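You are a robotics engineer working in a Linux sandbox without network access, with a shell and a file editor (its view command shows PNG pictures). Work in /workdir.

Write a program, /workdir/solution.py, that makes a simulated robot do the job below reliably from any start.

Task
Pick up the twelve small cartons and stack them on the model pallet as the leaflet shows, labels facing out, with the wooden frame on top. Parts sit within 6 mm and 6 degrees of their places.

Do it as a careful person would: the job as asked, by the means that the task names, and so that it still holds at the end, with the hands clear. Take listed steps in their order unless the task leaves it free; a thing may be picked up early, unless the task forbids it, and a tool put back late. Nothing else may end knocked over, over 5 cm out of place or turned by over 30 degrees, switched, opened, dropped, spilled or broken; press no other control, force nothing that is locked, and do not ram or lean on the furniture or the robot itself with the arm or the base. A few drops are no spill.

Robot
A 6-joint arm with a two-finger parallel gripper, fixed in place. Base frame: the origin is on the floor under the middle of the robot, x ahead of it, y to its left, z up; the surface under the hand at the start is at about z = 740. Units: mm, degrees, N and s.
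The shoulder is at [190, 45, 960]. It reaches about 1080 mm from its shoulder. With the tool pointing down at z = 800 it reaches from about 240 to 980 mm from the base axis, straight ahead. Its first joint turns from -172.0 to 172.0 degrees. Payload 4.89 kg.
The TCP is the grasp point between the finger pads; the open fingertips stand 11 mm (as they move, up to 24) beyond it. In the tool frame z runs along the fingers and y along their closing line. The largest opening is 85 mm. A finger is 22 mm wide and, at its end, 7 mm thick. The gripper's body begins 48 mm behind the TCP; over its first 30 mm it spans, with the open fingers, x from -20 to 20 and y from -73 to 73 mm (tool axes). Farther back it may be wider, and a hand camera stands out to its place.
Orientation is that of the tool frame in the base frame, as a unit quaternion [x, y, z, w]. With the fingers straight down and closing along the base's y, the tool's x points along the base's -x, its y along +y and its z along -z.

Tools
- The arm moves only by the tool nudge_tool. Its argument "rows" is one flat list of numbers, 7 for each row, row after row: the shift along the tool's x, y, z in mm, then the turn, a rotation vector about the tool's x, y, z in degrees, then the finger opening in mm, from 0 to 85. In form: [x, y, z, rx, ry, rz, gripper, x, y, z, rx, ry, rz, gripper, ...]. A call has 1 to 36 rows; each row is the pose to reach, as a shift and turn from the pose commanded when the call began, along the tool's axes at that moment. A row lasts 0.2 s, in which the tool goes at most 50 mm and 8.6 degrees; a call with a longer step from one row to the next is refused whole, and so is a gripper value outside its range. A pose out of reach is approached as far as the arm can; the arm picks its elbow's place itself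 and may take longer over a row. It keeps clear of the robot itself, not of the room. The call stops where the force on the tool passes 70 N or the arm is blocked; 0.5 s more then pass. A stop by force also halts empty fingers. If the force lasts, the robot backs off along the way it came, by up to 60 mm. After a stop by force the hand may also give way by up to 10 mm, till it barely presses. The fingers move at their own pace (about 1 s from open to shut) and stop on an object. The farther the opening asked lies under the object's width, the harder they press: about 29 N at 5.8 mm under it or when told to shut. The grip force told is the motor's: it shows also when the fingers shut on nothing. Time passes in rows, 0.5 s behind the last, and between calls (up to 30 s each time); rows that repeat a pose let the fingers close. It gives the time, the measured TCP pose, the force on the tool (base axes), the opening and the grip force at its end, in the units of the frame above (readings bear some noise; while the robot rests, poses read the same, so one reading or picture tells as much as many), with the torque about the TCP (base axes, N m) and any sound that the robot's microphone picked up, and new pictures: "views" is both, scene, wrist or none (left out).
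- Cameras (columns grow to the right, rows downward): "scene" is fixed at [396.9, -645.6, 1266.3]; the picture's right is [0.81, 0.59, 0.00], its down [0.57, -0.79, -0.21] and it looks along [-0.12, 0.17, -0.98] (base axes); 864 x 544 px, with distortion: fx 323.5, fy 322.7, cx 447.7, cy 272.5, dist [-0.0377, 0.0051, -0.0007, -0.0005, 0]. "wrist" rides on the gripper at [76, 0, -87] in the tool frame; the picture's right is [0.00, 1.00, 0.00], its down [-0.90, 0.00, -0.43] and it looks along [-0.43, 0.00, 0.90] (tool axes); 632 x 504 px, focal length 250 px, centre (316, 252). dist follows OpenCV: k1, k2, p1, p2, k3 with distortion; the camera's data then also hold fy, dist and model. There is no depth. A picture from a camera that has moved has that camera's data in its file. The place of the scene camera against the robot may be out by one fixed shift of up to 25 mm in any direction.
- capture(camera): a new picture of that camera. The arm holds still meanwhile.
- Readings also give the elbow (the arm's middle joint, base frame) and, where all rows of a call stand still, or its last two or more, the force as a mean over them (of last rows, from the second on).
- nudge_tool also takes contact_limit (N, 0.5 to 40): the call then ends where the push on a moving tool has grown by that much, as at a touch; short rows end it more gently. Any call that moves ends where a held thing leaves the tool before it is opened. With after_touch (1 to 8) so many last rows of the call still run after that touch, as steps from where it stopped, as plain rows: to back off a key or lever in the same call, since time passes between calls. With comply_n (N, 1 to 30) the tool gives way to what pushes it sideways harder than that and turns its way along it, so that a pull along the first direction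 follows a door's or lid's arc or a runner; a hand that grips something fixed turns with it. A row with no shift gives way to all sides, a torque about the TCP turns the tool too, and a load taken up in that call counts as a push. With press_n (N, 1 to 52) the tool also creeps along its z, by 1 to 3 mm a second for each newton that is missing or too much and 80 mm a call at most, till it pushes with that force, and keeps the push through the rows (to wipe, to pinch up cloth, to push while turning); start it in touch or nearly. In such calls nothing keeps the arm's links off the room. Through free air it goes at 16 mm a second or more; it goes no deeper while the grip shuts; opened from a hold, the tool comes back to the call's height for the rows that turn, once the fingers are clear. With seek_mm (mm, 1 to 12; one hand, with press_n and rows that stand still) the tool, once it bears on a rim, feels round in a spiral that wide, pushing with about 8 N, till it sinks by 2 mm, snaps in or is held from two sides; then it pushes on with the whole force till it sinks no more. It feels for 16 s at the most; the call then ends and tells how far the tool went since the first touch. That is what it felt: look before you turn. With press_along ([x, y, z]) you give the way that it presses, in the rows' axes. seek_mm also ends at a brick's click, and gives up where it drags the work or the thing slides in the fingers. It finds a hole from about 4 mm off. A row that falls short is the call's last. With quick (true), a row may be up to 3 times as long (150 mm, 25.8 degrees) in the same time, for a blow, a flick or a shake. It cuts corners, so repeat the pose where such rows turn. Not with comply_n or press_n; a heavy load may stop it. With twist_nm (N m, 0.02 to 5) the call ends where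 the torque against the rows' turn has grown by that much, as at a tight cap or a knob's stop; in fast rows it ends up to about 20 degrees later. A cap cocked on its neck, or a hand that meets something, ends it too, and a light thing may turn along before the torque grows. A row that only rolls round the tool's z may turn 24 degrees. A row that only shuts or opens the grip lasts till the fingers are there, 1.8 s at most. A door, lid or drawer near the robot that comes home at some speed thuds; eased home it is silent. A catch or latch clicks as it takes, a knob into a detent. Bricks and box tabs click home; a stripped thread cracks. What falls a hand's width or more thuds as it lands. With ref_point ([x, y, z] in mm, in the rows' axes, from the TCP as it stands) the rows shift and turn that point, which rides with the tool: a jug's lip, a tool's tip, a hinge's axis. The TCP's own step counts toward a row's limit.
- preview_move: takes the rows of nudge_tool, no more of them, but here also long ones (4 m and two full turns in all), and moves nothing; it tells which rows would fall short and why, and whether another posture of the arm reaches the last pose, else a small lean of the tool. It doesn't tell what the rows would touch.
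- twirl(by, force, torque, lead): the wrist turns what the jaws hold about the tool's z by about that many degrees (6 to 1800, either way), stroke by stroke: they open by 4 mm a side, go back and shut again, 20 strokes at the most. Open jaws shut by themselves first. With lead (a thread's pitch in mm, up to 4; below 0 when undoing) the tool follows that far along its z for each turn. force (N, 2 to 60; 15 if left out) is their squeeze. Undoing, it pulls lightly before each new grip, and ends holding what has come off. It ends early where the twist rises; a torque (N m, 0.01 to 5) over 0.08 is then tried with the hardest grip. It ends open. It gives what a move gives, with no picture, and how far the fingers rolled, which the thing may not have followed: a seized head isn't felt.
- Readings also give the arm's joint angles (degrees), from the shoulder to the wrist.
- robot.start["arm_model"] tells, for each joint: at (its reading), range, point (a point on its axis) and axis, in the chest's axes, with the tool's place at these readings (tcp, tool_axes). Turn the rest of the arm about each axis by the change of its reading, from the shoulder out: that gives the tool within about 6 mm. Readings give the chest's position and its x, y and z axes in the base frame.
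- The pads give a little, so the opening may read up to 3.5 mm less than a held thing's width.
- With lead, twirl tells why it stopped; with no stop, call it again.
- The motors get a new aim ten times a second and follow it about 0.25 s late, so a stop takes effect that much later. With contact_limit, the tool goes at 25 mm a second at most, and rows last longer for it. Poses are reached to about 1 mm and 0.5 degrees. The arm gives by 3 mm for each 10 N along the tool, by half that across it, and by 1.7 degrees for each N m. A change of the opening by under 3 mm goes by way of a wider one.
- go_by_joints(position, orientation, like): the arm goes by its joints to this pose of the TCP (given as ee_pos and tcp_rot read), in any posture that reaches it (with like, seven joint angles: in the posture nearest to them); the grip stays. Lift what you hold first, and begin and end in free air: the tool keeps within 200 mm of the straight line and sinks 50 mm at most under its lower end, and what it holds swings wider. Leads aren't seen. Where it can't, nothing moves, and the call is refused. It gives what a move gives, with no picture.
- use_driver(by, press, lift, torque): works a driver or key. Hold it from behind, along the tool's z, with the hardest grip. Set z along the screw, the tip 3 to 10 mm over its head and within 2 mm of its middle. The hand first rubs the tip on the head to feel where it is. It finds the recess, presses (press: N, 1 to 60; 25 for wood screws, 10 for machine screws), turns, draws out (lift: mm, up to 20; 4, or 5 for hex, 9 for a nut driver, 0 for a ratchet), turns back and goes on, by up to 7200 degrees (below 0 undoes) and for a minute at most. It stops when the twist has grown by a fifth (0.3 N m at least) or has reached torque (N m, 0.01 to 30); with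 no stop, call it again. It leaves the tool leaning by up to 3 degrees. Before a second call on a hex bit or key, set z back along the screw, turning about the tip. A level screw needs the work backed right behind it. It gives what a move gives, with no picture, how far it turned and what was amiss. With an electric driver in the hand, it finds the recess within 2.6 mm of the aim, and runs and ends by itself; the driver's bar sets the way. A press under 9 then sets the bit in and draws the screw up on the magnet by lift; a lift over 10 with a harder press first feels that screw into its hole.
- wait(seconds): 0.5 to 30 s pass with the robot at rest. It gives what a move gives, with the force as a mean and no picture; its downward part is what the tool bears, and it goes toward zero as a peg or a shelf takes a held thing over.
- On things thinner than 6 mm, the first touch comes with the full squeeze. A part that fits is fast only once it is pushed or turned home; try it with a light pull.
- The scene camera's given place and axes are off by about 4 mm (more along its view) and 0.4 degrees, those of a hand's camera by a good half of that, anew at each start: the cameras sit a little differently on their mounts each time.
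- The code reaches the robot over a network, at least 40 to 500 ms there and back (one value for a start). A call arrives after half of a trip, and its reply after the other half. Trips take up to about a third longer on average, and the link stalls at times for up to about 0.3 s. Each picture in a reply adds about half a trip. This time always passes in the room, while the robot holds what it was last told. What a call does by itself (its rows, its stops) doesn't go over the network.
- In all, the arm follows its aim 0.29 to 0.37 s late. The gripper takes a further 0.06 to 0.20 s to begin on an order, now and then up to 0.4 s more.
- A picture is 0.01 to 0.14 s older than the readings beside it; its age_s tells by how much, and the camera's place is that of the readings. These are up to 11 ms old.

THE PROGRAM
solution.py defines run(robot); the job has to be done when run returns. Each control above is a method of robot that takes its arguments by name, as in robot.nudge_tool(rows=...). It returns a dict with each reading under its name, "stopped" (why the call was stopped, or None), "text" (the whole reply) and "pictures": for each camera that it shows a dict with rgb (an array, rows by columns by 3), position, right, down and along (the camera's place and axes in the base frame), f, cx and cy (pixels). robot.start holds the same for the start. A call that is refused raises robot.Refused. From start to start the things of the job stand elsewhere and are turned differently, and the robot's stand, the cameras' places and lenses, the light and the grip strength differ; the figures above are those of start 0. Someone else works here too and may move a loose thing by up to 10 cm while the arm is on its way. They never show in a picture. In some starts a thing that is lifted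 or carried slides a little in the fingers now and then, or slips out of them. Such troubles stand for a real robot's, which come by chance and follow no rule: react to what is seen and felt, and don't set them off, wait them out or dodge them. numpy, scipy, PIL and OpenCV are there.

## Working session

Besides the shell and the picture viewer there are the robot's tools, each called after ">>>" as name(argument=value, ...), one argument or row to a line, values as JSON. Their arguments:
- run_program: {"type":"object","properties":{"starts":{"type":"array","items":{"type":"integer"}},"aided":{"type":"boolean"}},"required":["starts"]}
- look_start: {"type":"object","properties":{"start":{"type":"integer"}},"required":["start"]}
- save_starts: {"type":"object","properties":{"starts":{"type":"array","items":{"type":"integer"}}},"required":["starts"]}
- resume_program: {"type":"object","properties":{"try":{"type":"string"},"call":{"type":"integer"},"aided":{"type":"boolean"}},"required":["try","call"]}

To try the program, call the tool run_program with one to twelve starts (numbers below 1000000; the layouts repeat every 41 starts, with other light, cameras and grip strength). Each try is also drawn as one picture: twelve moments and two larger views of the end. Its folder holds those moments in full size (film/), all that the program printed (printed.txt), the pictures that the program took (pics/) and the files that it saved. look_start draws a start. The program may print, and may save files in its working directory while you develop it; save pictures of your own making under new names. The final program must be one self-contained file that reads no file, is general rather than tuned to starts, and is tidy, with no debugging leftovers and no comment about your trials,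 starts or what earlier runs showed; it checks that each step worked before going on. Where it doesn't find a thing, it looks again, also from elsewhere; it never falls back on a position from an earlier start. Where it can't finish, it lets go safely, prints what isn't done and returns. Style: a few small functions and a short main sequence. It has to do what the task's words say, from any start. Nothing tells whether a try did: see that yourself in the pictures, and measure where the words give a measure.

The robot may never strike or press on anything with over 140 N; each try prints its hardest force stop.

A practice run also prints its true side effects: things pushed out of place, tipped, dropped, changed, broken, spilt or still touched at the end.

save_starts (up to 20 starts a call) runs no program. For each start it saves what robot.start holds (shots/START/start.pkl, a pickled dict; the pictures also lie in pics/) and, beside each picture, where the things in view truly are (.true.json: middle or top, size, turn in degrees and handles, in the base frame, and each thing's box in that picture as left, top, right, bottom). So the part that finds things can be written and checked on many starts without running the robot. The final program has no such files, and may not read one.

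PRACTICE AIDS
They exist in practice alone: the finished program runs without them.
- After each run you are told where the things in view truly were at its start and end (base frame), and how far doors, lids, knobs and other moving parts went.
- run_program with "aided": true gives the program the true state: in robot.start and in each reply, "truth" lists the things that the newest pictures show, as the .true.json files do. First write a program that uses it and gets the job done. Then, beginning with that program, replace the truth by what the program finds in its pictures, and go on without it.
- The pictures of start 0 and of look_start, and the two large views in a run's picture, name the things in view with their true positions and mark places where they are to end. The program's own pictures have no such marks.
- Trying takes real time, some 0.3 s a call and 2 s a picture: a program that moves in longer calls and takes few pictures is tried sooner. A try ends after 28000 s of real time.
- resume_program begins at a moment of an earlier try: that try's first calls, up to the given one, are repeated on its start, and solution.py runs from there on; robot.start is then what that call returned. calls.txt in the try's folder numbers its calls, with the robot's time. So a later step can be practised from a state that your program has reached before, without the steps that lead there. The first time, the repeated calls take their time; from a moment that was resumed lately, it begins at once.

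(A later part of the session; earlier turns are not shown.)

```bash
cd /workdir && ls && ls dev src runs && wc -l src/* && cat src/1_shapes.py src/2_vision.py
```

```text
dev
pics
runs
shots
solution.py
src
start0
dev:
a.png
a_011_start4.png
aided.py
b.png
build.sh
common.py
lib.py
m_scene_0.jpg
m_scene_12.jpg
m_scene_24.jpg
m_scene_36.jpg
m_wrist_0.jpg
m_wrist_12.jpg
m_wrist_24.jpg
m_wrist_36.jpg
mont.py
o1.txt
o2.txt
prof.py
t1.py
t2.py
t3.py
t4.py
t5.py
t6.py
t7.py
tail.py

runs:
002_start1
004_start37
005_start26
006_start3
007_start0
008_start0
009_start31
009_start4
009_start8
010_start31
010_start4
010_start8
011_start0
011_start4

src:
1_shapes.py
2_vision.py
3_arm.py
4_cell.py
5_plan.py
6_work.py
  203 src/1_shapes.py
  195 src/2_vision.py
  106 src/3_arm.py
  200 src/4_cell.py
  146 src/5_plan.py
  132 src/6_work.py
  982 total
"""Stack twelve cartons on the model pallet as a pinwheel load and lay the frame on top.

Things are found by fitting their edges to pictures of the wrist camera, which is first
calibrated on the pallet. Every move is planned from the latest poses and checked by sight
and touch. Units are mm, degrees and N. A tool pose is [x, y, z, yaw, pitch]: the yaw is that of
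the camera's side, and the pitch swings the fingertips toward that side.
"""
from collections import namedtuple
from contextlib import suppress
from copy import copy
from dataclasses import dataclass, replace
from functools import cache
from itertools import combinations, dropwhile, islice, pairwise, product

import cv2
import numpy as np
from scipy.spatial.transform import Rotation

X, Y, Z = np.eye(3)
TABLE_GUESS = 740.0
WARM, YELLOW, BRIGHT = range(3)          # the channels in which edges are sought


# ---------------------------------------------------------------- shapes and places

def spin(vector):
    """The rotation matrix of a rotation vector."""
    return cv2.Rodrigues(np.radians(np.array(vector, float)))[0]


def wrap(angle):
    return (angle + 180) % 360 - 180


def bearing(vector):
    return np.degrees(np.arctan2(vector[1], vector[0]))


def norm(vector):
    return np.linalg.norm(vector, axis=-1)


EDGE = [(name, float, 3) for name in ("point", "run", "out", "face", "other_face")]
EDGE += [("channel", int), ("contrast", float), ("rim", bool)]


def edge(start, end, out, faces, channel, contrast, spacing=5, rim=False):
    """Samples of a line across which the channel falls by the contrast, going outward.

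    They show where just one of its faces is turned to the camera. A rim shows only against the table."""
    start, run = np.array(start, float), np.subtract(end, start)
    count = max(round(norm(run) / spacing), 1)
    return [(start + run * (i + 0.5) / count, run / norm(run), out, *[*faces, 0][:2], channel, contrast, rim)
            for i in range(count)]


def outline(half, contrast, hole=False):
    """The rims of a block, or those of an upright hole through it."""
    edges = []
    for (a, b), sign_a, sign_b in product(combinations(np.eye(3), 2), (-1, 1), (-1, 1)):
        middle, run = (sign_a * a + sign_b * b) * half, np.cross(a, b) * half
        faces = [sign_a * a * (-1 if hole else 1), sign_b * b]
        if b[2] or not hole:
            edges += edge(middle - run, middle + run, sum(faces), faces, WARM, contrast, 8, rim=True)
    return edges


class Shape:
    """Blocks (lowest and highest corner) that fill a thing, and the edges that show of it."""

    def __init__(self, name, blocks, edges=(), spacing=10):
        self.name = name
        low, high = np.array(blocks, float).transpose(1, 0, 2)
        self.middles, self.halves = (low + high) / 2, abs(high - low) / 2
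        self.half = abs(np.array(blocks)).max((0, 1))
        self.edges = np.array(list(edges), EDGE).view(np.recarray)
        skin = []
        for middle, half in zip(self.middles, self.halves):
            grid = np.array(list(product(*[np.linspace(-1, 1, int(2 * h / spacing) + 2) for h in half])))
            skin += [middle, middle + half * grid[abs(grid).max(1) == 1]]
        self.skin = np.vstack(skin)


def carton_shape():
    """The label is on the -y side; its yellow head folds over onto the top, beside the tape."""
    edges = outline([49, 24.4, 19.2], 0.2)
    edges += edge([-20, -10.8, 21], [20, -10.8, 21], Y, [Z], YELLOW, 0.18, 3)
    edges += edge([-20, -25.4, 20.6], [20, -25.4, 20.6], Z - Y, [Z, -Y], YELLOW, 0.18, 3)
    edges += edge([-20, -25, 11], [20, -25, 11], -Z, [-Y], YELLOW, 0.18)
    for side in (-1, 1):
        edges += edge([20.2 * side, -25, 21], [20.2 * side, -11, 21], side * X, [Z], YELLOW, 0.18, 2)
        edges += edge([20.2 * side, -25, 11], [20.2 * side, -25, 20], side * X, [-Y], YELLOW, 0.18, 3)
        edges += edge([50 * side, -6, 7], [50 * side, 6, 7], -Z, [side * X + 0.15 * Z], BRIGHT, 0.17, 1.5)
    for start, end, y in ((-47, 47, 7.8), (-47, -23, -7.8), (23, 47, -7.8)):
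        edges += edge([start, y, 21.3], [end, y, 21.3], Y * np.sign(y), [Z], BRIGHT, 0.17)
    return Shape("carton", [([-50, -25, -21], [50, 25, 21])], edges)


def frame_shape():
    bars = [(spin(Z * yaw) @ [-76, -76, -8], spin(Z * yaw) @ [52, -52, 8]) for yaw in range(0, 360, 90)]
    return Shape("frame", bars, outline([76, 76, 8], 0.18) + outline([52, 52, 8], 0.18, hole=True))


def pallet_shape():
    """The origin is the middle of the deck. Its five boards show against the orange holder below."""
    edges, holder = [], np.array([104.7, 94.7, 0])
    for sign in (-1, 1):
        for out, run in ((sign * X, Y), (sign * Y, X)):
            middle = out * holder - 24.5 * Z
            edges += edge(middle - run * holder, middle + run * holder, out, [(out + Z) * 0.7], WARM, 0.5, 20)
        edges += edge([-78, 80.4 * sign, 0], [78, 80.4 * sign, 0], sign * Y, [sign * Y, sign * Y + 0.35 * Z], WARM, -0.35)
        for y in np.linspace(-67, 67, 5):
            edges += edge([80.3 * sign, y - 11, 0], [80.3 * sign, y + 11, 0], sign * X, [sign * X, sign * X + 0.7 * Z],
                          WARM, -0.35)
            if y * sign < 60:
                edges += edge([-55, y + 13.2 * sign, 0], [55, y + 13.2 * sign, 0], sign * Y, [Z, sign * Y], BRIGHT, 0.5, 8)
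    return Shape("pallet", [([-80, -80, -27], [80, 80, 0]), ([-104, -94, -27], [104, 94, -14])], edges, 40)


def leaflet_shape():
    """The origin is the middle of the foot of its stand; y runs up the leaning sheet."""
    edges = edge([-210, 6, 1], [210, 6, 1], -Y, [Z], BRIGHT, 0.35, 14)
    for sign in (-1, 1):
        edges += edge([210 * sign, 6, 1], [210 * sign, 110, 1], sign * X, [Z], BRIGHT, 0.35, 3.5)
    return Shape("leaflet", [([-210, 0, -30], [210, 305, 0]), ([-210, 60, -150], [210, 200, 0])], edges, 60)


def fingertip(opening):
    """How far the fingertips stand beyond the TCP; the linkage swings them out as they shut."""
    return np.sqrt(57.5 ** 2 - (opening / 2 - 5.5) ** 2) - 33


@cache
def hand_shape(opening):
    y, tip = opening / 2, fingertip(opening)
    blocks = [([-20, -73, -95], [20, 73, -48]), ([-57, -40, -135], [40, 40, -83]), ([55, -16, -120], [101, 16, -83])]
    for side in (-1, 1):
        blocks += [([-11, side * y, tip - 38], [11, side * (y + 14), tip]),
                   ([-20, side * y, -48], [20, side * (y + 34), tip - 38])]
    return Shape("hand", blocks, spacing=13)


CARTON, FRAME, PALLET, LEAFLET = carton_shape(), frame_shape(), pallet_shape(), leaflet_shape()
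DECK_HEIGHT = 27
LEAFLET_SLOPE = 60


@dataclass(eq=False)
class Thing:
    """A shape at a place. Its grain is the size of a pixel in the picture that showed it there."""
    shape: Shape
    at: np.ndarray
    axes: np.ndarray
    grain: float = np.inf

    def world(self, points):
        return self.at + np.asarray(points) @ self.axes.T

    def moved(self, shift, turn=(0, 0, 0)):
        return replace(self, at=self.at + shift, axes=spin(turn) @ self.axes)

    def seen_from(self, other):
        return replace(self, at=(self.at - other.at) @ other.axes, axes=other.axes.T @ self.axes)

    def riding_on(self, other):
        return replace(self, at=other.world(self.at), axes=other.axes @ self.axes)

    @property
    def skin(self):
        return self.world(self.shape.skin)


def offset(thing, other):
    """How far two poses of a thing lie apart, and by how many degrees; the frame fits any way round."""
    turn = thing.axes.T @ other.axes
    if thing.shape is FRAME:
        cosine = abs(turn).max(1).sum()
    else:
        cosine = np.trace(turn)
    return norm(thing.at - other.at), np.degrees(np.arccos(np.clip((cosine - 1) / 2, -1, 1)))


def blocks_of(things):
    """Middles, axes and half sizes of all blocks of these things."""
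    return (np.vstack([t.world(t.shape.middles) for t in things]),
            np.array([t.axes for t in things for _ in t.shape.halves]),
            np.vstack([t.shape.halves for t in things]))


def gaps(points, things):
    """The room between each point and the nearest thing; negative where the point is inside one."""
    middle = points.mean(0)
    spread = norm(points - middle).max()
    things = [t for t in things if norm(t.at - middle) < spread + norm(t.shape.half) + 90]
    if not things:
        return np.full(len(points), np.inf)
    middles, axes, halves = blocks_of(things)
    beyond = abs((points - middles[:, None]) @ axes) - halves[:, None]
    return (norm(np.maximum(beyond, 0)) + np.minimum(beyond.max(-1), 0)).min(0)


def gap(points, things):
    return gaps(points, things).min()

# ---------------------------------------------------------------- seeing

Sighting = namedtuple("Sighting", "thing match shown support")
FLAT, FREE = np.array([1, 1, 0, 0, 0, 1]), np.ones(6)       # which of three shifts and three turns a fit may use


class View:
    """A picture as three channels that shade hardly changes, with its camera and the hand before it."""

    def __init__(self, picture, hand=None):
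        rgb = np.ascontiguousarray(picture["rgb"], np.float32)
        self.focal = np.array([picture["f"], picture.get("fy", picture["f"])], float)
        self.centre = np.array([picture["cx"], picture["cy"]], float) - 0.5
        if picture.get("dist") is not None:
            lens = np.vstack([np.c_[np.diag(self.focal), self.centre], Z])
            rgb = cv2.undistort(rgb, lens, np.array(picture["dist"], float))
        red, green, blue = cv2.split(cv2.GaussianBlur(rgb, (0, 0), 0.7))
        total = red + green + blue + 30
        warm = (red - blue) / total
        warm -= np.percentile(warm, 20)
        self.channels = np.vstack([warm, (2 * green - red - blue) / total, np.log(green + 10)])
        self.size = np.array(green.shape[::-1])
        self.given = (np.array(picture["position"], float),
                      np.array([picture["right"], picture["down"], picture["along"]], float))
        self.hand = [hand] if hand else []
        self.adjust(np.zeros(6))

    def adjust(self, mount):
        """Correct the camera's given place by a shift and a turn in its own axes."""
        position, axes = self.given
        self.position, self.axes = position + mount[:3] @ axes, spin(mount[3:]) @ axes
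        return self

    def pixels(self, points):
        local = (points - self.position) @ self.axes.T
        return local[..., :2] / np.maximum(local[..., 2:], 1) * self.focal + self.centre

    def holds(self, points):
        pixels = self.pixels(points)
        return ((pixels > 3) & (pixels < self.size - 4)).all(-1)

    def pixel_size(self, point):
        return norm(point - self.position) / self.focal[0]

    def grain(self, point):
        """The length of a pixel on a level surface at the point; a flat view counts for nothing."""
        steepness = (self.position - point)[2] / norm(self.position - point)
        return self.pixel_size(point) / steepness if steepness > 0.5 else np.inf

    def read(self, columns, rows, channel):
        rows = np.clip(rows, 0, self.size[1] - 1) + np.float32(channel * self.size[1])
        return cv2.remap(self.channels, np.float32(columns), np.float32(rows), cv2.INTER_LINEAR,
                         borderMode=cv2.BORDER_REPLICATE)

    def warm(self, points):
        """Whether the points show browner than the table does."""
        return self.read(*self.pixels(points).T[:, :, None], WARM)[:, 0] > 0.09 if len(points) else np.zeros(0, bool)

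    def first_hit(self, points, things):
        """Where the sight line to each point first meets a thing, as a share of the way to the point."""
        if not things:
            return np.full(len(points), np.inf)
        middles, axes, halves = blocks_of(things)
        start, run = (self.position - middles[:, None]) @ axes, (points - self.position) @ axes + 1e-9
        sides = np.stack([(-halves[:, None] - start) / run, (halves[:, None] - start) / run])
        enter, leave = sides.min(0).max(-1), sides.max(0).min(-1)
        return np.where((enter < leave) & (enter > 0), enter, np.inf).min(0)


def shown_edges(view, thing, others):
    """The edge samples that the view should show, and their share of those turned toward it."""
    edges = thing.shape.edges
    points = thing.world(edges.point)
    sight = (view.position - points) @ thing.axes
    facing, other_facing = ((face * sight).sum(1) / norm(sight) for face in (edges.face, edges.other_face))
    turned = np.where(edges.other_face.any(1), facing * other_facing < 0, facing > 0.3)
    hit = view.first_hit(points, others)
    shown = turned & view.holds(points) & (view.first_hit(points, view.hand) > 0.99) & (hit > 1 - 6 / norm(sight))
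    backed = np.isfinite(hit) | view.warm(thing.world(edges.point + 3 * view.pixel_size(thing.at) * edges.out))
    return edges[shown & ~(edges.rim & backed)], shown.sum() / max(turned.sum(), 1)


def find_edges(view, thing, edges, reach):
    """Search across each edge sample; gives the pixels found, the normals there and how sure each is."""
    pixels, ahead, outside = (view.pixels(thing.world(edges.point + step)) for step in (0, edges.run, edges.out))
    normals = (ahead - pixels)[:, ::-1] * [1, -1]
    normals *= (np.sign((normals * (outside - pixels)).sum(1)) / (norm(normals) + 1e-9))[:, None]
    reach = max(reach / view.pixel_size(thing.at), 2.5)
    steps = np.arange(-np.ceil(reach) - 3, np.ceil(reach) + 3.1, 0.5)
    line = pixels[:, None] + normals[:, None] * steps[:, None]
    profile = view.read(line[..., 0], line[..., 1], edges.channel[:, None])
    fall, steps = (profile[:, :-6] - profile[:, 6:]) / edges.contrast[:, None], steps[3:-3]
    best = 3 + (np.minimum(fall, 1.5) * (1 - 0.4 * abs(steps) / reach))[:, 3:-3].argmax(1)
    rows, around = np.arange(len(edges))[:, None], best[:, None] + np.arange(-3, 4)
    peak = fall[rows, around].max(1)
    weight = np.maximum(fall[rows, around] - 0.6 * peak[:, None], 1e-9)
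    shift = (steps[around] * weight).sum(1) / weight.sum(1)
    return pixels + normals * shift[:, None], normals, np.clip(4 * peak - 1, 0, 1)


def misfit(view, thing, edges, found):
    """How far each found edge lies off the thing's own, in pixels or, close by, in mm; rounded rims count less."""
    pixels, normals, _ = found
    miss = ((view.pixels(thing.world(edges.point)) - pixels) * normals).sum(1)
    return miss * np.where(edges.rim, 0.5, 1) * min(view.pixel_size(thing.at), 1)


def solve(residuals, weights, spread, scale):
    """A robust least-squares step; spread says how far each unknown may be expected to go."""
    free = np.diag(spread * 1.0)[spread > 0]
    base = residuals(0 * free[0])
    slope = np.array([(residuals(step * 0.01) - base) / 0.01 for step in free])
    x = np.zeros(len(free))
    for width in scale * np.array([4, 2, 1, 1, 1]):
        pull = slope * weights / (1 + ((base + x @ slope) / width) ** 2)
        x = np.linalg.solve(pull @ slope.T + np.eye(len(x)), -pull @ base)
    return x @ free


def fit(thing, views, others, free=FLAT, axes=np.eye(3), reaches=(8, 5, 3, 2)):
    """Draw a pose onto the edges in the views. The sighting tells what share of its edges were met."""
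    for reach in (*reaches, 0):
        shown = [(view, *shown_edges(view, thing, others)) for view in views]
        seen = [(view, edges, find_edges(view, thing, edges, reach)) for view, edges, _ in shown if len(edges)]
        if sum(len(edges) for _, edges, _ in seen) < 15:
            return Sighting(thing, 0, 0, 0)
        sure = np.concatenate([found[2] for _, _, found in seen])

        def residuals(x):
            trial = thing.moved(axes @ x[:3], axes @ x[3:])
            return np.concatenate([misfit(view, trial, edges, found) for view, edges, found in seen])

        if reach:
            x = solve(residuals, sure, 5 * free, max(reach / 4, 0.6))
            thing = thing.moved(axes @ x[:3], axes @ x[3:])
    met = sure * (abs(residuals(np.zeros(6))) < 1.1)
    channels = np.concatenate([edges.channel for _, edges, _ in seen])
    weakest = min(met[channels == c].mean() for c in range(3) if (channels == c).sum() >= 5)
    grain = min(view.grain(thing.at) for view, _, _ in seen)
    return Sighting(replace(thing, grain=grain), (met.mean() + weakest) / 2, max(share for _, _, share in shown),
                    (3 * met - 2).sum())


def sweep(shape, views, places, attitudes, probe=5):
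    """The poses among these places and attitudes whose edges best suit the views, best first."""
    places = places[np.any([view.holds(places) for view in views], axis=0)]
    if not len(places):
        return
    edges = shape.edges[::2]
    scores = np.zeros((len(attitudes), len(places)))
    for view in views:
        inside = view.holds(places)
        middles = np.float32((places[inside] - view.position) @ view.axes.T)
        for score, axes in zip(scores, attitudes * bool(inside.any())):
            sides = []
            for step in (-probe, probe):
                arms = np.float32((edges.point + step * edges.out) @ (view.axes @ axes).T)
                depth = np.maximum(middles[:, 2:] + arms[:, 2], 1)
                sides.append(view.read(*[(middles[:, i:i + 1] + arms[:, i]) / depth * float(view.focal[i])
                                         + float(view.centre[i]) for i in (0, 1)], edges.channel))
            score[inside] += np.clip((sides[0] - sides[1]) / np.float32(edges.contrast), -1, 1).sum(1)
    best, attitude = scores.max(0), scores.argmax(0)
    while best.max() > 0.15 * len(edges):
        i = best.argmax()
        yield Thing(shape, places[i], attitudes[attitude[i]])
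        best[norm(places - places[i]) < 25] = 0


def places_around(middle, radius, z, spacing=8):
    steps = np.arange(-radius, radius + 1, spacing)
    places = np.array(np.meshgrid(middle[0] + steps, middle[1] + steps, [z])).reshape(3, -1).T
    return places[norm(places[:, :2] - middle[:2]) <= radius]


def headings(span, step, axes=np.eye(3)):
    return [spin(Z * yaw) @ axes for yaw in np.arange(0, span, step)]


def calibrate(pallet, views, others):
    """Fit the pallet's pose and the error of the camera's mount together to views from all sides."""
    mount = np.zeros(6)
    for reach in (7, 5, 3, 2, 2):
        edges = [shown_edges(view.adjust(mount), pallet, others)[0] for view in views]
        seen = [(view, own, find_edges(view, pallet, own, reach)) for view, own in zip(views, edges) if len(own)]
        sure = np.concatenate([found[2] for _, _, found in seen])

        def residuals(x):
            trial = pallet.moved(x[:3], x[3:6])
            return np.concatenate([misfit(view.adjust(mount + x[6:]), trial, own, found) for view, own, found in seen])

        x = solve(residuals, sure, np.array([9, 9, 9, 0, 0, 5, 3, 3, 3, 0.5, 0.5, 0.5]), max(reach / 4, 0.5))
        pallet, mount = pallet.moved(x[:3], x[3:6]), mount + x[6:]
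    return pallet, mount, np.mean(sure * (abs(residuals(np.zeros(12))) < 1.1))
```

```bash
cd /workdir && cat src/3_arm.py src/4_cell.py
```

```text
# ---------------------------------------------------------------- moving

SHOULDER = np.array([60, 0, 960])        # where the axes of the first two joints cross


class Setback(Exception):
    """A step went otherwise than planned."""


def tool_axes(pose):
    return spin(Z * pose[3]) @ np.diag([1, -1, -1]) @ spin(Y * pose[4])


def hand_at(pose, opening=0):
    return Thing(hand_shape(round(opening)), pose[:3], tool_axes(pose))


def posture(pose):
    """The angles of the first and the last joint at a pose, and the line from the wrist to the shoulder."""
    axes = tool_axes(pose)
    wrist = pose[:3] - 242 * axes[:, 2]
    first = bearing(wrist - SHOULDER) - np.degrees(np.arcsin(134 / max(norm((wrist - SHOULDER)[:2]), 134)))
    side = spin(Z * first) @ Y
    link = np.cross(axes[:, 2], side) / norm(np.cross(axes[:, 2], side))
    joint = wrist - 100 * link
    return first, bearing(link @ axes * [-1, 1, 0]), [wrist, joint, joint - 134 * side, SHOULDER]


def in_reach(pose):
    """The robot's own column bounds the first joint on one side."""
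    first, last, line = posture(pose)
    return -105 < first < 90 and abs(last) < 168 and 230 < norm(line[2] - SHOULDER) < 806


def tool_pose(at, axes):
    """The pose of these tool axes, its yaw counted so that no turn takes the last joint past its stop."""
    pose = np.array([*at, bearing(axes[:, 1]) + 90, np.degrees(np.arctan2(axes[2, 0], -axes[2, 2]))])
    first, last, _ = posture(pose)
    pose[3] += 360 * round((first + 180 - last - pose[3]) / 360)
    return pose


def aimed(at, yaw, pitch=0):
    return tool_pose(at, tool_axes([*at, yaw, pitch]))


def shifted(pose, shift):
    return pose + [*shift, 0, 0]


def steps(corners, step=45):
    """The poses, one for each row, of a path through the corners."""
    path = []
    for start, end in pairwise(corners):
        count = int(max(norm((end - start)[:3]) / step, norm((end - start)[3:]) / 7.5)) + 1
        path += list(np.linspace(start, end, count + 1)[1:])
    return path


class Arm:
    def __init__(self, robot):
        self.robot, self.reading, self.opening = robot, robot.start, 85

    @property
    def hand(self):
        return Thing(hand_shape(round(self.reading["opening"])), np.array(self.reading["ee_pos"], float),
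                     Rotation.from_quat(self.reading["tcp_rot"]).as_matrix())

    @property
    def pose(self):
        return tool_pose(self.hand.at, self.hand.axes)

    def send(self, rows, **options):
        self.reading = self.robot.nudge_tool(rows=[float(x) for row in rows for x in (*row, self.opening)], **options)
        stopped = self.reading["stopped"]
        if stopped and ("contact_limit" not in options or "left the tool" in stopped):
            raise Setback(stopped)
        return bool(stopped)

    def move(self, *corners, step=45, **options):
        """Go through these poses. Tells whether a touch ended the move."""
        path = steps([self.pose, *corners, corners[-1]], step)
        while path:
            hand, yaw = self.hand, self.pose[3]
            count = next((i for i, pose in enumerate(path[:36]) if abs(pose[3] - yaw) > 160), 36)
            part, path = [hand_at(pose).seen_from(hand) for pose in path[:count]], path[count:]
            if self.send([[*p.at, *Rotation.from_matrix(p.axes).as_rotvec(degrees=True)] for p in part], **options):
                return True
            if np.any(np.array(offset(self.hand, part[-1].riding_on(hand))) > [15, 4]):
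                raise Setback("the arm fell short")
        return False

    def grip(self, opening):
        """Set the fingers; gives the opening that they reached."""
        self.opening = min(opening, 85)
        self.send(np.zeros((1, 6)))
        return self.reading["opening"]

    def rise(self, height):
        """Go straight up, as far as that is in reach."""
        poses = [shifted(self.pose, Z * h) for h in np.linspace(height, 10, 8)]
        self.move(next(filter(in_reach, poses), poses[-1]))

    def view(self):
        return View(self.robot.capture(camera="wrist")["pictures"]["wrist"], self.hand)

# ---------------------------------------------------------------- knowing the table

WANTED = {CARTON: 12, FRAME: 1, PALLET: 1}
CLEAR, SURE, DOUBTFUL = 0.78, 0.62, 0.4  # matches that admit a new thing, confirm a pose and rule it out


def attitudes(shape, step):
    """The ways in which a thing may stand on the table."""
    if shape is LEAFLET:
        return headings(360, step / 3, spin(X * LEAFLET_SLOPE))
    return headings({CARTON: 360, FRAME: 90, PALLET: 180}[shape], step)


class Cell:
    """The arm and what is known of the things around it."""

    def __init__(self, robot):
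        self.arm = Arm(robot)
        self.things = []
        self.held = None                 # the thing in the hand, in the tool's frame
        self.table, self.mount = TABLE_GUESS, np.zeros(6)
        self.homes = []                  # places on the table where cartons have stood
        self.failures = []               # tool poses at which a grip or a push went wrong
        self.clue = self.arm.hand.at     # where to look first for what is missing

    def all(self, shape):
        return [thing for thing in self.things if thing.shape is shape]

    def others(self, thing):
        return [other for other in self.things if other is not thing]

    def supposing(self, thing, moved):
        cell = copy(self)
        cell.things = self.others(thing) + [moved]
        return cell

    def missing(self):
        return [shape for shape, count in WANTED.items() if len(self.all(shape)) < count]

    def standing(self, shape):
        """The height of a thing's origin when it stands on the table."""
        return self.table + (0 if shape is LEAFLET else shape.half[2])

    def look(self):
        """Take a picture; follow the known things in it, and add those that are new."""
        view = self.arm.view().adjust(self.mount)
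        if self.held:
            self.follow_held(view)
            return view
        for thing in self.all(CARTON) + self.all(FRAME) + self.all(LEAFLET):
            self.follow(thing, view)
        for shape in (PALLET, CARTON, FRAME, LEAFLET):
            if shape is CARTON or not self.all(shape):
                self.discover(shape, view)
        return view

    def follow(self, thing, view):
        if view.grain(thing.at) > 3:
            return
        found, match, shown, _ = fit(thing, [view], self.others(thing))
        if shown < 0.6:
            return
        if match > SURE and (found.grain < 1.2 * thing.grain or offset(thing, found)[0] > 4 * found.grain):
            thing.at, thing.axes, thing.grain = found.at, found.axes, found.grain
        elif match < DOUBTFUL:
            self.things.remove(thing)
            self.clue = thing.at

    def follow_held(self, view):
        """Find how the thing has slid between the pads."""
        hand = self.arm.hand
        believed, free = self.held.riding_on(hand), np.array([1, 1, 1, self.held.shape is FRAME, 1, 0])
        starts = [believed.moved(hand.axes @ [x, 0, z], hand.axes[:, 1] * pitch)
                  for x, z, pitch in product((0, -10, 10), (0, 10), (0, -12, 12))]
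        best = fit(believed, [view], self.things, free, hand.axes)
        if best.match < CLEAR:
            best = max((fit(start, [view], self.things, free, hand.axes) for start in starts), key=lambda s: s.support)
        if best.match < DOUBTFUL:
            raise Setback("the thing in the hand does not show as it should")
        self.held = best.thing.seen_from(hand)

    def discover(self, shape, view):
        """Add the things of this shape that stand upright on the table."""
        z = self.standing(shape)
        places = places_around(view.position, 1.7 * (view.position[2] - z), z)
        places = places[view.holds(places)]
        places = places[(view.first_hit(places, self.things + view.hand) > 1)
                        & (view.warm(places) | (shape in (FRAME, LEAFLET)))]
        for guess in islice(sweep(shape, [view], places, attitudes(shape, 12)), 25 if shape is CARTON else 3):
            starts = [guess, guess.moved(0, Z * 180)] if shape is CARTON else [guess]
            self.admit([fit(start, [view], self.things) for start in starts], CLEAR)

    def rummage(self, shape, views, middle):
        """Add a thing that has fallen near a place: it may lie on any side, on others, and askew."""
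        top = max(thing.skin[:, 2].max() for thing in self.things if thing.shape is not LEAFLET)
        places = np.vstack([places_around(middle, 170, z, 9) for z in np.arange(self.standing(shape), top + 50, 10)])
        room = np.minimum(gaps(places, self.things), places[:, 2] - self.table)
        places = places[(room > shape.half[2] - 8) & (room < 58)]
        for view in views * (shape is CARTON):
            places = places[view.warm(places) | ~view.holds(places) | (view.first_hit(places, view.hand) < 1)]
        sides = [np.eye(3)] + [spin(turn) for turn in (90 * X, -90 * X, 180 * X, 90 * Y, -90 * Y) if shape is CARTON]
        leans = [spin(turn) for turn in (0 * X, 22 * X, -22 * X, 22 * Y, -22 * Y)]
        lies = [axes @ lean @ side for axes in attitudes(shape, 15) for lean in leans for side in sides]
        twins = [spin(X * roll) @ spin(Z * flip) for roll in range(0, 360, 90) for flip in (0, 180)]
        starts = [replace(guess, axes=guess.axes @ twin) for guess in islice(sweep(shape, views, places, lies), 8)
                  for twin in (twins if shape is CARTON else twins[:1])]
        self.admit([fit(start, views, self.things, FREE, reaches=(10, 8, 6, 4, 3, 2)) for start in starts], SURE)

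    def admit(self, sightings, least):
        """Add the best of these sightings that is clear enough and stands in no known thing's place."""
        good = [s for s in sightings if s.match > least and s.shown > 0.6 and gap(s.thing.skin, self.things) > -10]
        if good and (good[0].thing.shape is CARTON or not self.all(good[0].thing.shape)):
            self.things.append(max(good, key=lambda sighting: sighting.support).thing)

    def clearance(self, pose, opening, held=None, besides=None):
        """The least room around the arm, the hand and what it holds; none where the pose is out of reach."""
        if not in_reach(pose):
            return -np.inf
        hand, things = hand_at(pose, opening), self.others(besides)
        points = np.vstack([hand.skin, held.riding_on(hand).skin]) if held else hand.skin
        links = np.vstack([np.linspace(a, b, 12) for a, b in pairwise(posture(pose)[2])])
        return min(gap(points, things), points[:, 2].min() - self.table + 3, gap(links, things) - 60)

    def route(self, end):
        """The corners of the lowest free way to a pose."""
        start, opening = self.arm.pose, max(self.arm.opening, self.arm.reading["opening"])
        margin = min(15, *(self.clearance(pose, opening, self.held) - 2 for pose in (end, start) if in_reach(pose)), 15)
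        for bend, rise, share in product((0, 0.2), range(0, 300, 20), (0, 0.3)):
            corners = [start + share * (end - start), end - share * (end - start)]
            for corner in corners:
                corner[:2] += bend * (SHOULDER - corner[:3])[:2]
                corner[2] = max(corner[2], min(start[2], end[2]) + rise)
            path = steps([start, *corners, end], 25)
            path = dropwhile(lambda pose: not in_reach(start) and not in_reach(pose), path)
            if all(self.clearance(pose, opening, self.held) > margin for pose in path):
                return [*corners, end]
        raise Setback("no way is free")

    def visit(self, pose):
        self.arm.move(*self.route(pose))
        return self.look()

    def glance(self, poses):
        """A view from the first of these poses that the open hand can get to, if any."""
        self.arm.opening = 85
        for pose in poses:
            with suppress(Setback):
                if self.clearance(pose, 85) > 20:
                    return self.visit(pose)
        return None


def survey(cell):
    """Look over the table from high up, outward from the middle of what is known, until all is found."""
    cell.arm.rise(max(cell.table + 350 - cell.arm.pose[2], 10))
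    stations = list(product((620, 790, 440), range(-88, 89, 22)))
    while stations and (cell.missing() or not cell.all(LEAFLET)):
        middle = bearing(np.mean([thing.at for thing in cell.things] or [cell.clue], axis=0) - SHOULDER)
        radius, angle = min(stations, key=lambda s: abs(s[1] - middle) + 20 * (s[0] != 620))
        if abs(angle - middle) > 60:
            break
        stations.remove((radius, angle))
        at = SHOULDER + spin(Z * angle) @ [radius, 0, cell.table + 350 - SHOULDER[2]]
        cell.glance([aimed(at, angle + 180)])


def views_around(cell, middle, stances):
    """Pictures of a place for each stance: a turn from the robot's side, a pitch, a step aside, a distance."""
    views = []
    for turn, pitch, aside, distance in stances:
        yaw = bearing(SHOULDER - middle) + turn
        at = middle + tool_axes([0, 0, 0, yaw, pitch]) @ [0.2 * distance - 40, aside, -distance]
        views.append(cell.glance(aimed(at + pull * (SHOULDER - at) * [1, 1, 0], yaw, pitch) for pull in (0, 0.1, 0.2, 0.3)))
    return [view for view in views if view]


def measure_pallet(cell):
    """Find the pallet's pose, the table's height and the camera's mount from close by."""
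    stances = [(0, 0, 80, 140), (-100, -25, 0, 120), (-100, 15, 0, 130), (0, 0, -80, 120), (100, 15, 0, 130),
               (100, -25, 0, 120)]
    pallet, = cell.all(PALLET)
    views = views_around(cell, pallet.at, stances)
    found, mount, match = calibrate(pallet, views, cell.others(pallet))
    if len(views) < 3 or match < DOUBTFUL:
        raise Setback("the pallet does not show clearly")
    for thing in cell.things:
        thing.at, thing.grain = thing.at + Z * (found.at[2] - DECK_HEIGHT - cell.table), np.inf
    pallet.at, pallet.axes, cell.mount, cell.table = found.at, found.axes, mount, found.at[2] - DECK_HEIGHT
    cell.homes = [carton.at for carton in cell.all(CARTON)]


def search(cell):
    """Look for what is missing from several sides, however it may lie, and then all over the table."""
    middle = np.array([*cell.clue[:2], cell.table + 40])
    views = views_around(cell, middle, [(0, 0, 0, 210), (-90, -10, 0, 210), (90, -10, 0, 210)])
    for shape in cell.missing():
        cell.rummage(shape, views, middle)
    if cell.missing():
        survey(cell)
```

```bash
cd /workdir && cat src/5_plan.py src/6_work.py
```

```text
# ---------------------------------------------------------------- planning

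HOVER = 75                               # the height over a grip from which the hand looks
Grip = namedtuple("Grip", "thing pose opening width held")
Push = namedtuple("Push", "thing pose opening shift")


def layers(pallet):
    """The leaflet's load: three pinwheels of four cartons, the middle one mirrored, and the frame."""
    load = [[Thing(CARTON, turn @ [26.3 * side, -51.3, 21 + 42 * level], turn) for turn in headings(360, 90)[::side]]
            for level, side in enumerate((-1, 1, -1))]
    load.append([Thing(FRAME, Z * (3 * 42 + 8), np.eye(3))])
    return [[place.riding_on(pallet) for place in layer] for layer in load]


def sits(thing, place):
    distance, angle = offset(thing, place)
    return thing.shape is place.shape and distance < 3.3 and angle < 3.5


def upright(thing):
    return thing.axes[2, 2] > 0.98


def pending(cell):
    """The open places of the lowest unfinished layer, and the things that are not yet part of the load."""
    pallet, = cell.all(PALLET)
    loose = sorted(cell.all(CARTON) + cell.all(FRAME), key=lambda thing: norm((thing.at - pallet.at)[:2]))
    for layer in layers(pallet):
        places = [place for place in layer if not any(sits(thing, place) for thing in loose)]
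        loose = [thing for thing in loose if not any(sits(thing, place) for place in layer)]
        if places:
            return places, loose
    return [], loose


def spots(cell, thing, on_end=False):
    """Free places on the table for a thing, the nearest first."""
    z = cell.table + thing.shape.half[0 if on_end else 2]
    homes = sorted(cell.homes, key=lambda home: norm(home - thing.at))
    places = [Thing(thing.shape, np.array([*home[:2], z]), axes)
              for home in homes for axes in headings(360, 45, spin(Y * 90 * on_end))]
    places += [place.moved(0, place.axes[:, 1] * 180) for place in places if on_end]
    return [place for place in places if gap(place.skin, cell.others(thing)) > 25]


def holds(shape):
    """Where the pads may take a thing: the point, their closing line, the width, and how far the TCP stays back."""
    if shape is FRAME:
        return [(turn @ [along, -64, 0], turn @ Y, 24, 20) for along in (0, -25, 25) for turn in headings(360, 90)]
    return [(along * X, line, width, 13) for line, width in ((Y, 50), (Z, 42)) for along in (0, -10, 10, -20, 20, -30, 30)]


def grips(cell, thing):
    """The ways to take a thing for which there is room: upright and wide open first."""
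    pitches = (0, 15, -15) if upright(thing) else (0, 22, -22, 45, -45)
    for pitch, (spare, margin), (point, line, width, back) in product(pitches, ((18, 6), (9, 2.5)), holds(thing.shape)):
        line = thing.axes @ line
        if abs(line[2]) > 0.72:
            continue
        level = Rotation.align_vectors([line * [1, 1, 0]], [line])[0]
        squared = thing.moved(0, level.as_rotvec(degrees=True))
        poses = [aimed(thing.world(point) - back * tool_axes([0, 0, 0, yaw, pitch])[:, 2], yaw, pitch)
                 for yaw in bearing(line) + np.array([-90, 90])]
        for pose in sorted(poses, key=lambda pose: abs(pose[3] - cell.arm.pose[3])):
            if fresh(cell, pose) and cell.clearance(pose, width + spare, besides=thing) > margin:
                yield Grip(thing, pose, width + spare, width, squared.seen_from(hand_at(pose)))


def fresh(cell, pose):
    """Whether the hand can look down on a pose, and nothing has gone wrong there yet."""
    return in_reach(shifted(pose, HOVER * Z)) and all(norm(pose - failure) > 15 for failure in cell.failures)


def setting(cell, held, width, place, margin, besides=None):
    """The tool pose that sets the held thing on a place, if there is one with room to open."""
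    for turn in headings(360, 90) if held.shape is FRAME else [np.eye(3)]:
        axes = turn @ place.axes @ held.axes.T
        if abs(axes[2, 1]) < 0.2 and axes[2, 2] < -0.6:
            pose = tool_pose(place.at, axes)
            pose = shifted(pose, -tool_axes(pose) @ held.at)
            if in_reach(shifted(pose, HOVER * Z)) and cell.clearance(pose, width + 12, besides=besides) > margin:
                return pose
    return None


def grip_for(cell, thing, places):
    """A grip in which the thing can be lifted and set on one of the places."""
    others = cell.others(thing)
    places = [place for place in places if place.shape is thing.shape and gap(place.skin, others) > -4]
    if places and gap(thing.moved(15 * Z).skin, others) > -6:
        for grip, place in ((grip, place) for grip in grips(cell, thing) for place in places):
            if setting(cell, grip.held, grip.width, place, 3, thing) is not None:
                return grip
    return None


def push_for(cell, thing, places):
    """A way to draw a thing over the table, with the fingertips on its top, to where it can be taken."""
    others = cell.others(thing)
    ways = [(home - thing.at) * [1, 1, 0] for home in cell.homes + [cell.all(PALLET)[0].at]]
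    ways.sort(key=lambda way: way @ (thing.at - SHOULDER) / (norm(way) + 1))
    for length, way in product((50, 90, 130, 170, 210), ways):
        if norm(way) < length:
            continue
        shift = way / norm(way) * length
        early = thing.moved(shift * (1 - 25 / length))
        floor = min(10, gap(thing.skin, others) - 2)
        if any(gap(thing.moved(shift * share).skin, others) < floor for share in np.linspace(0, 1, 9)):
            continue
        if not grip_for(cell.supposing(thing, early), early, places):
            continue
        for pose in touches(cell, thing, shift):
            if fresh(cell, pose) and all(cell.clearance(shifted(pose, shift * share), 0, besides=thing) > 8
                                         for share in np.linspace(0, 1, 5)):
                return Push(thing, pose, 85, shift)
    return None


def touches(cell, thing, shift):
    """Poses in which the shut fingertips rest on a thing's top, behind its middle; the most upright first."""
    outward = (thing.at - SHOULDER) * [1, 1, 0]
    point = thing.at - 6 * shift / norm(shift)
    if thing.shape is FRAME:
        point = min((thing.world(hold[0]) for hold in holds(FRAME)[:4]), key=lambda bar: norm(bar - SHOULDER))
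    top = np.array([*point[:2], thing.skin[:, 2].max()])
    for turn, pitch in [(turn, 0) for turn in (0, 45, -45, 90, -90, 135, -135)] + [(0, -p) for p in (20, 30, 40, 50)]:
        yaw = bearing(-outward) + turn
        yield aimed(top - tool_axes([0, 0, 0, yaw, pitch]) @ [11 * bool(pitch), 0, fingertip(0)], yaw, pitch)


def choose(cell, first=None):
    """The next grip or push. Things near the pallet go first, before the load stands in their way."""
    places, loose = pending(cell)
    loose.sort(key=lambda thing: thing is not first)
    for thing in loose:
        job = grip_for(cell, thing, places)
        if not (upright(thing) and thing.at[2] < cell.standing(thing.shape) + 8):
            job = job or grip_for(cell, thing, spots(cell, thing))
            if thing.shape is CARTON and not upright(thing) and abs(thing.axes[2, 0]) < 0.7:
                job = job or grip_for(cell, thing, spots(cell, thing, on_end=True))
        if job:
            return job
    pushes = (push_for(cell, thing, places) for thing in loose if thing.shape is places[0].shape)
    return next(filter(None, pushes), None)

# ---------------------------------------------------------------- working

def approach(cell, job):
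    """Hover over the job and look. Gives the job as it now shows, or None where things have changed."""
    cell.arm.opening = job.opening
    cell.visit(shifted(job.pose, HOVER * Z))
    again = choose(cell, first=job.thing) if job.thing in cell.things else None
    return again if again and again.thing is job.thing and norm(again.pose - job.pose) < 45 else None


def pick(cell, grip):
    arm = cell.arm
    arm.opening = grip.opening
    arm.move(shifted(grip.pose, 50 * Z))
    if arm.move(grip.pose, step=5, contact_limit=8):
        if arm.pose[2] > grip.pose[2] + 4:
            raise Setback("the fingers met something on their way down")
        arm.move(shifted(arm.pose, 3 * Z))
    cell.things.remove(grip.thing)
    if abs(arm.grip(grip.width - 10) + 1 - grip.width) > 4:
        raise Setback(f"the fingers did not close on the {grip.thing.shape.name}")
    cell.held = grip.held.riding_on(hand_at(grip.pose)).seen_from(arm.hand)
    cell.held.at[1] = grip.held.at[1]
    arm.rise(HOVER)


def put(cell, place, width):
    """Try to set the held thing down there: come down a little outside it, close in, and feel for the rest."""
    arm, pallet = cell.arm, cell.all(PALLET)[0]
    outward = pallet.axes @ (4 * np.sign(place.seen_from(pallet).at.round()) * [1, 1, 0])
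    pose = setting(cell, cell.held, width, place, 0)
    if pose is not None:
        cell.visit(shifted(pose, outward + 62 * Z))
        pose = setting(cell, cell.held, width, place, -3)
    if pose is None:
        return False
    touched = arm.move(shifted(pose, outward + 55 * Z), shifted(pose, outward + 9 * Z), step=5, contact_limit=3)
    touched = touched or arm.move(shifted(pose, 6 * Z), shifted(pose, -9 * Z), step=1.5, contact_limit=2)
    if not touched or arm.pose[2] > pose[2] + 5:
        arm.rise(62)
        return False
    arm.grip(width + 12)
    cell.held = None
    cell.things.append(replace(place, grain=np.inf))
    arm.rise(80)
    cell.look()
    return True


def put_down(cell, width):
    """Set the held thing on the load, or failing that on the table."""
    thing = cell.held.riding_on(cell.arm.hand)
    places = [place for place in pending(cell)[0] if place.shape is thing.shape and gap(place.skin, cell.things) > -4]
    if not any(put(cell, place, width) for place in places * 2):
        if not any(put(cell, place, width) for on_end in (False, True) for place in spots(cell, thing, on_end)):
            raise Setback("no place is free")


def push(cell, job):
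    arm = cell.arm
    arm.grip(0)
    arm.move(shifted(job.pose, 25 * Z))
    if not arm.move(shifted(job.pose, -8 * Z), step=3, contact_limit=3) or arm.pose[2] > job.pose[2] + 8:
        raise Setback(f"the fingertips missed the {job.thing.shape.name}")
    cell.things.remove(job.thing)
    cell.clue = job.thing.at + job.shift
    arm.move(shifted(arm.pose, job.shift), step=6.5, press_n=5, press_along=list(-arm.hand.axes[2]))
    arm.rise(HOVER)
    arm.grip(85)
    cell.look()


def let_go(cell):
    """Set down by touch whatever is still held, and bring the hand clear."""
    arm = cell.arm
    with suppress(Setback):
        if cell.held and arm.reading["opening"] > arm.opening + 4:
            arm.move(np.array([*arm.pose[:2], cell.table + 20, *arm.pose[3:]]), step=5, contact_limit=3)
    cell.held, cell.clue = None, arm.hand.at
    with suppress(Setback):
        arm.grip(arm.reading["opening"] + 12)
        arm.rise(HOVER)


def do(cell, job):
    """Carry out one grip or push; after a setback the hand ends empty and clear."""
    try:
        job = approach(cell, job) or job._replace(thing=None)
        if job.thing and isinstance(job, Push):
            push(cell, job)
        elif job.thing:
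            pick(cell, job)
            put_down(cell, job.width)
    except (Setback, cell.arm.robot.Refused) as setback:
        print(f"Trying anew: {setback}")
        if not cell.held:
            cell.failures.append(job.pose)
        let_go(cell)


def stack(cell):
    """Work until the load is whole. Where no way on shows, look at all loose things afresh."""
    fresh_looks = 2
    for _ in range(70):
        places, loose = pending(cell)
        if not places:
            return
        if cell.missing():
            search(cell)
        job = choose(cell)
        if job:
            do(cell, job)
        elif fresh_looks:
            fresh_looks -= 1
            cell.things, cell.failures = [thing for thing in cell.things if thing not in loose], []
        else:
            raise Setback("nothing that is left can be found and taken")
    raise Setback("too many tries")


def run(robot):
    cell = Cell(robot)
    try:
        survey(cell)
        measure_pallet(cell)
        stack(cell)
        cell.arm.rise(100)
        print("The twelve cartons and the frame are stacked.")
    except (Setback, robot.Refused) as setback:
        let_go(cell)
        print(f"Not done: {setback}.")
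```

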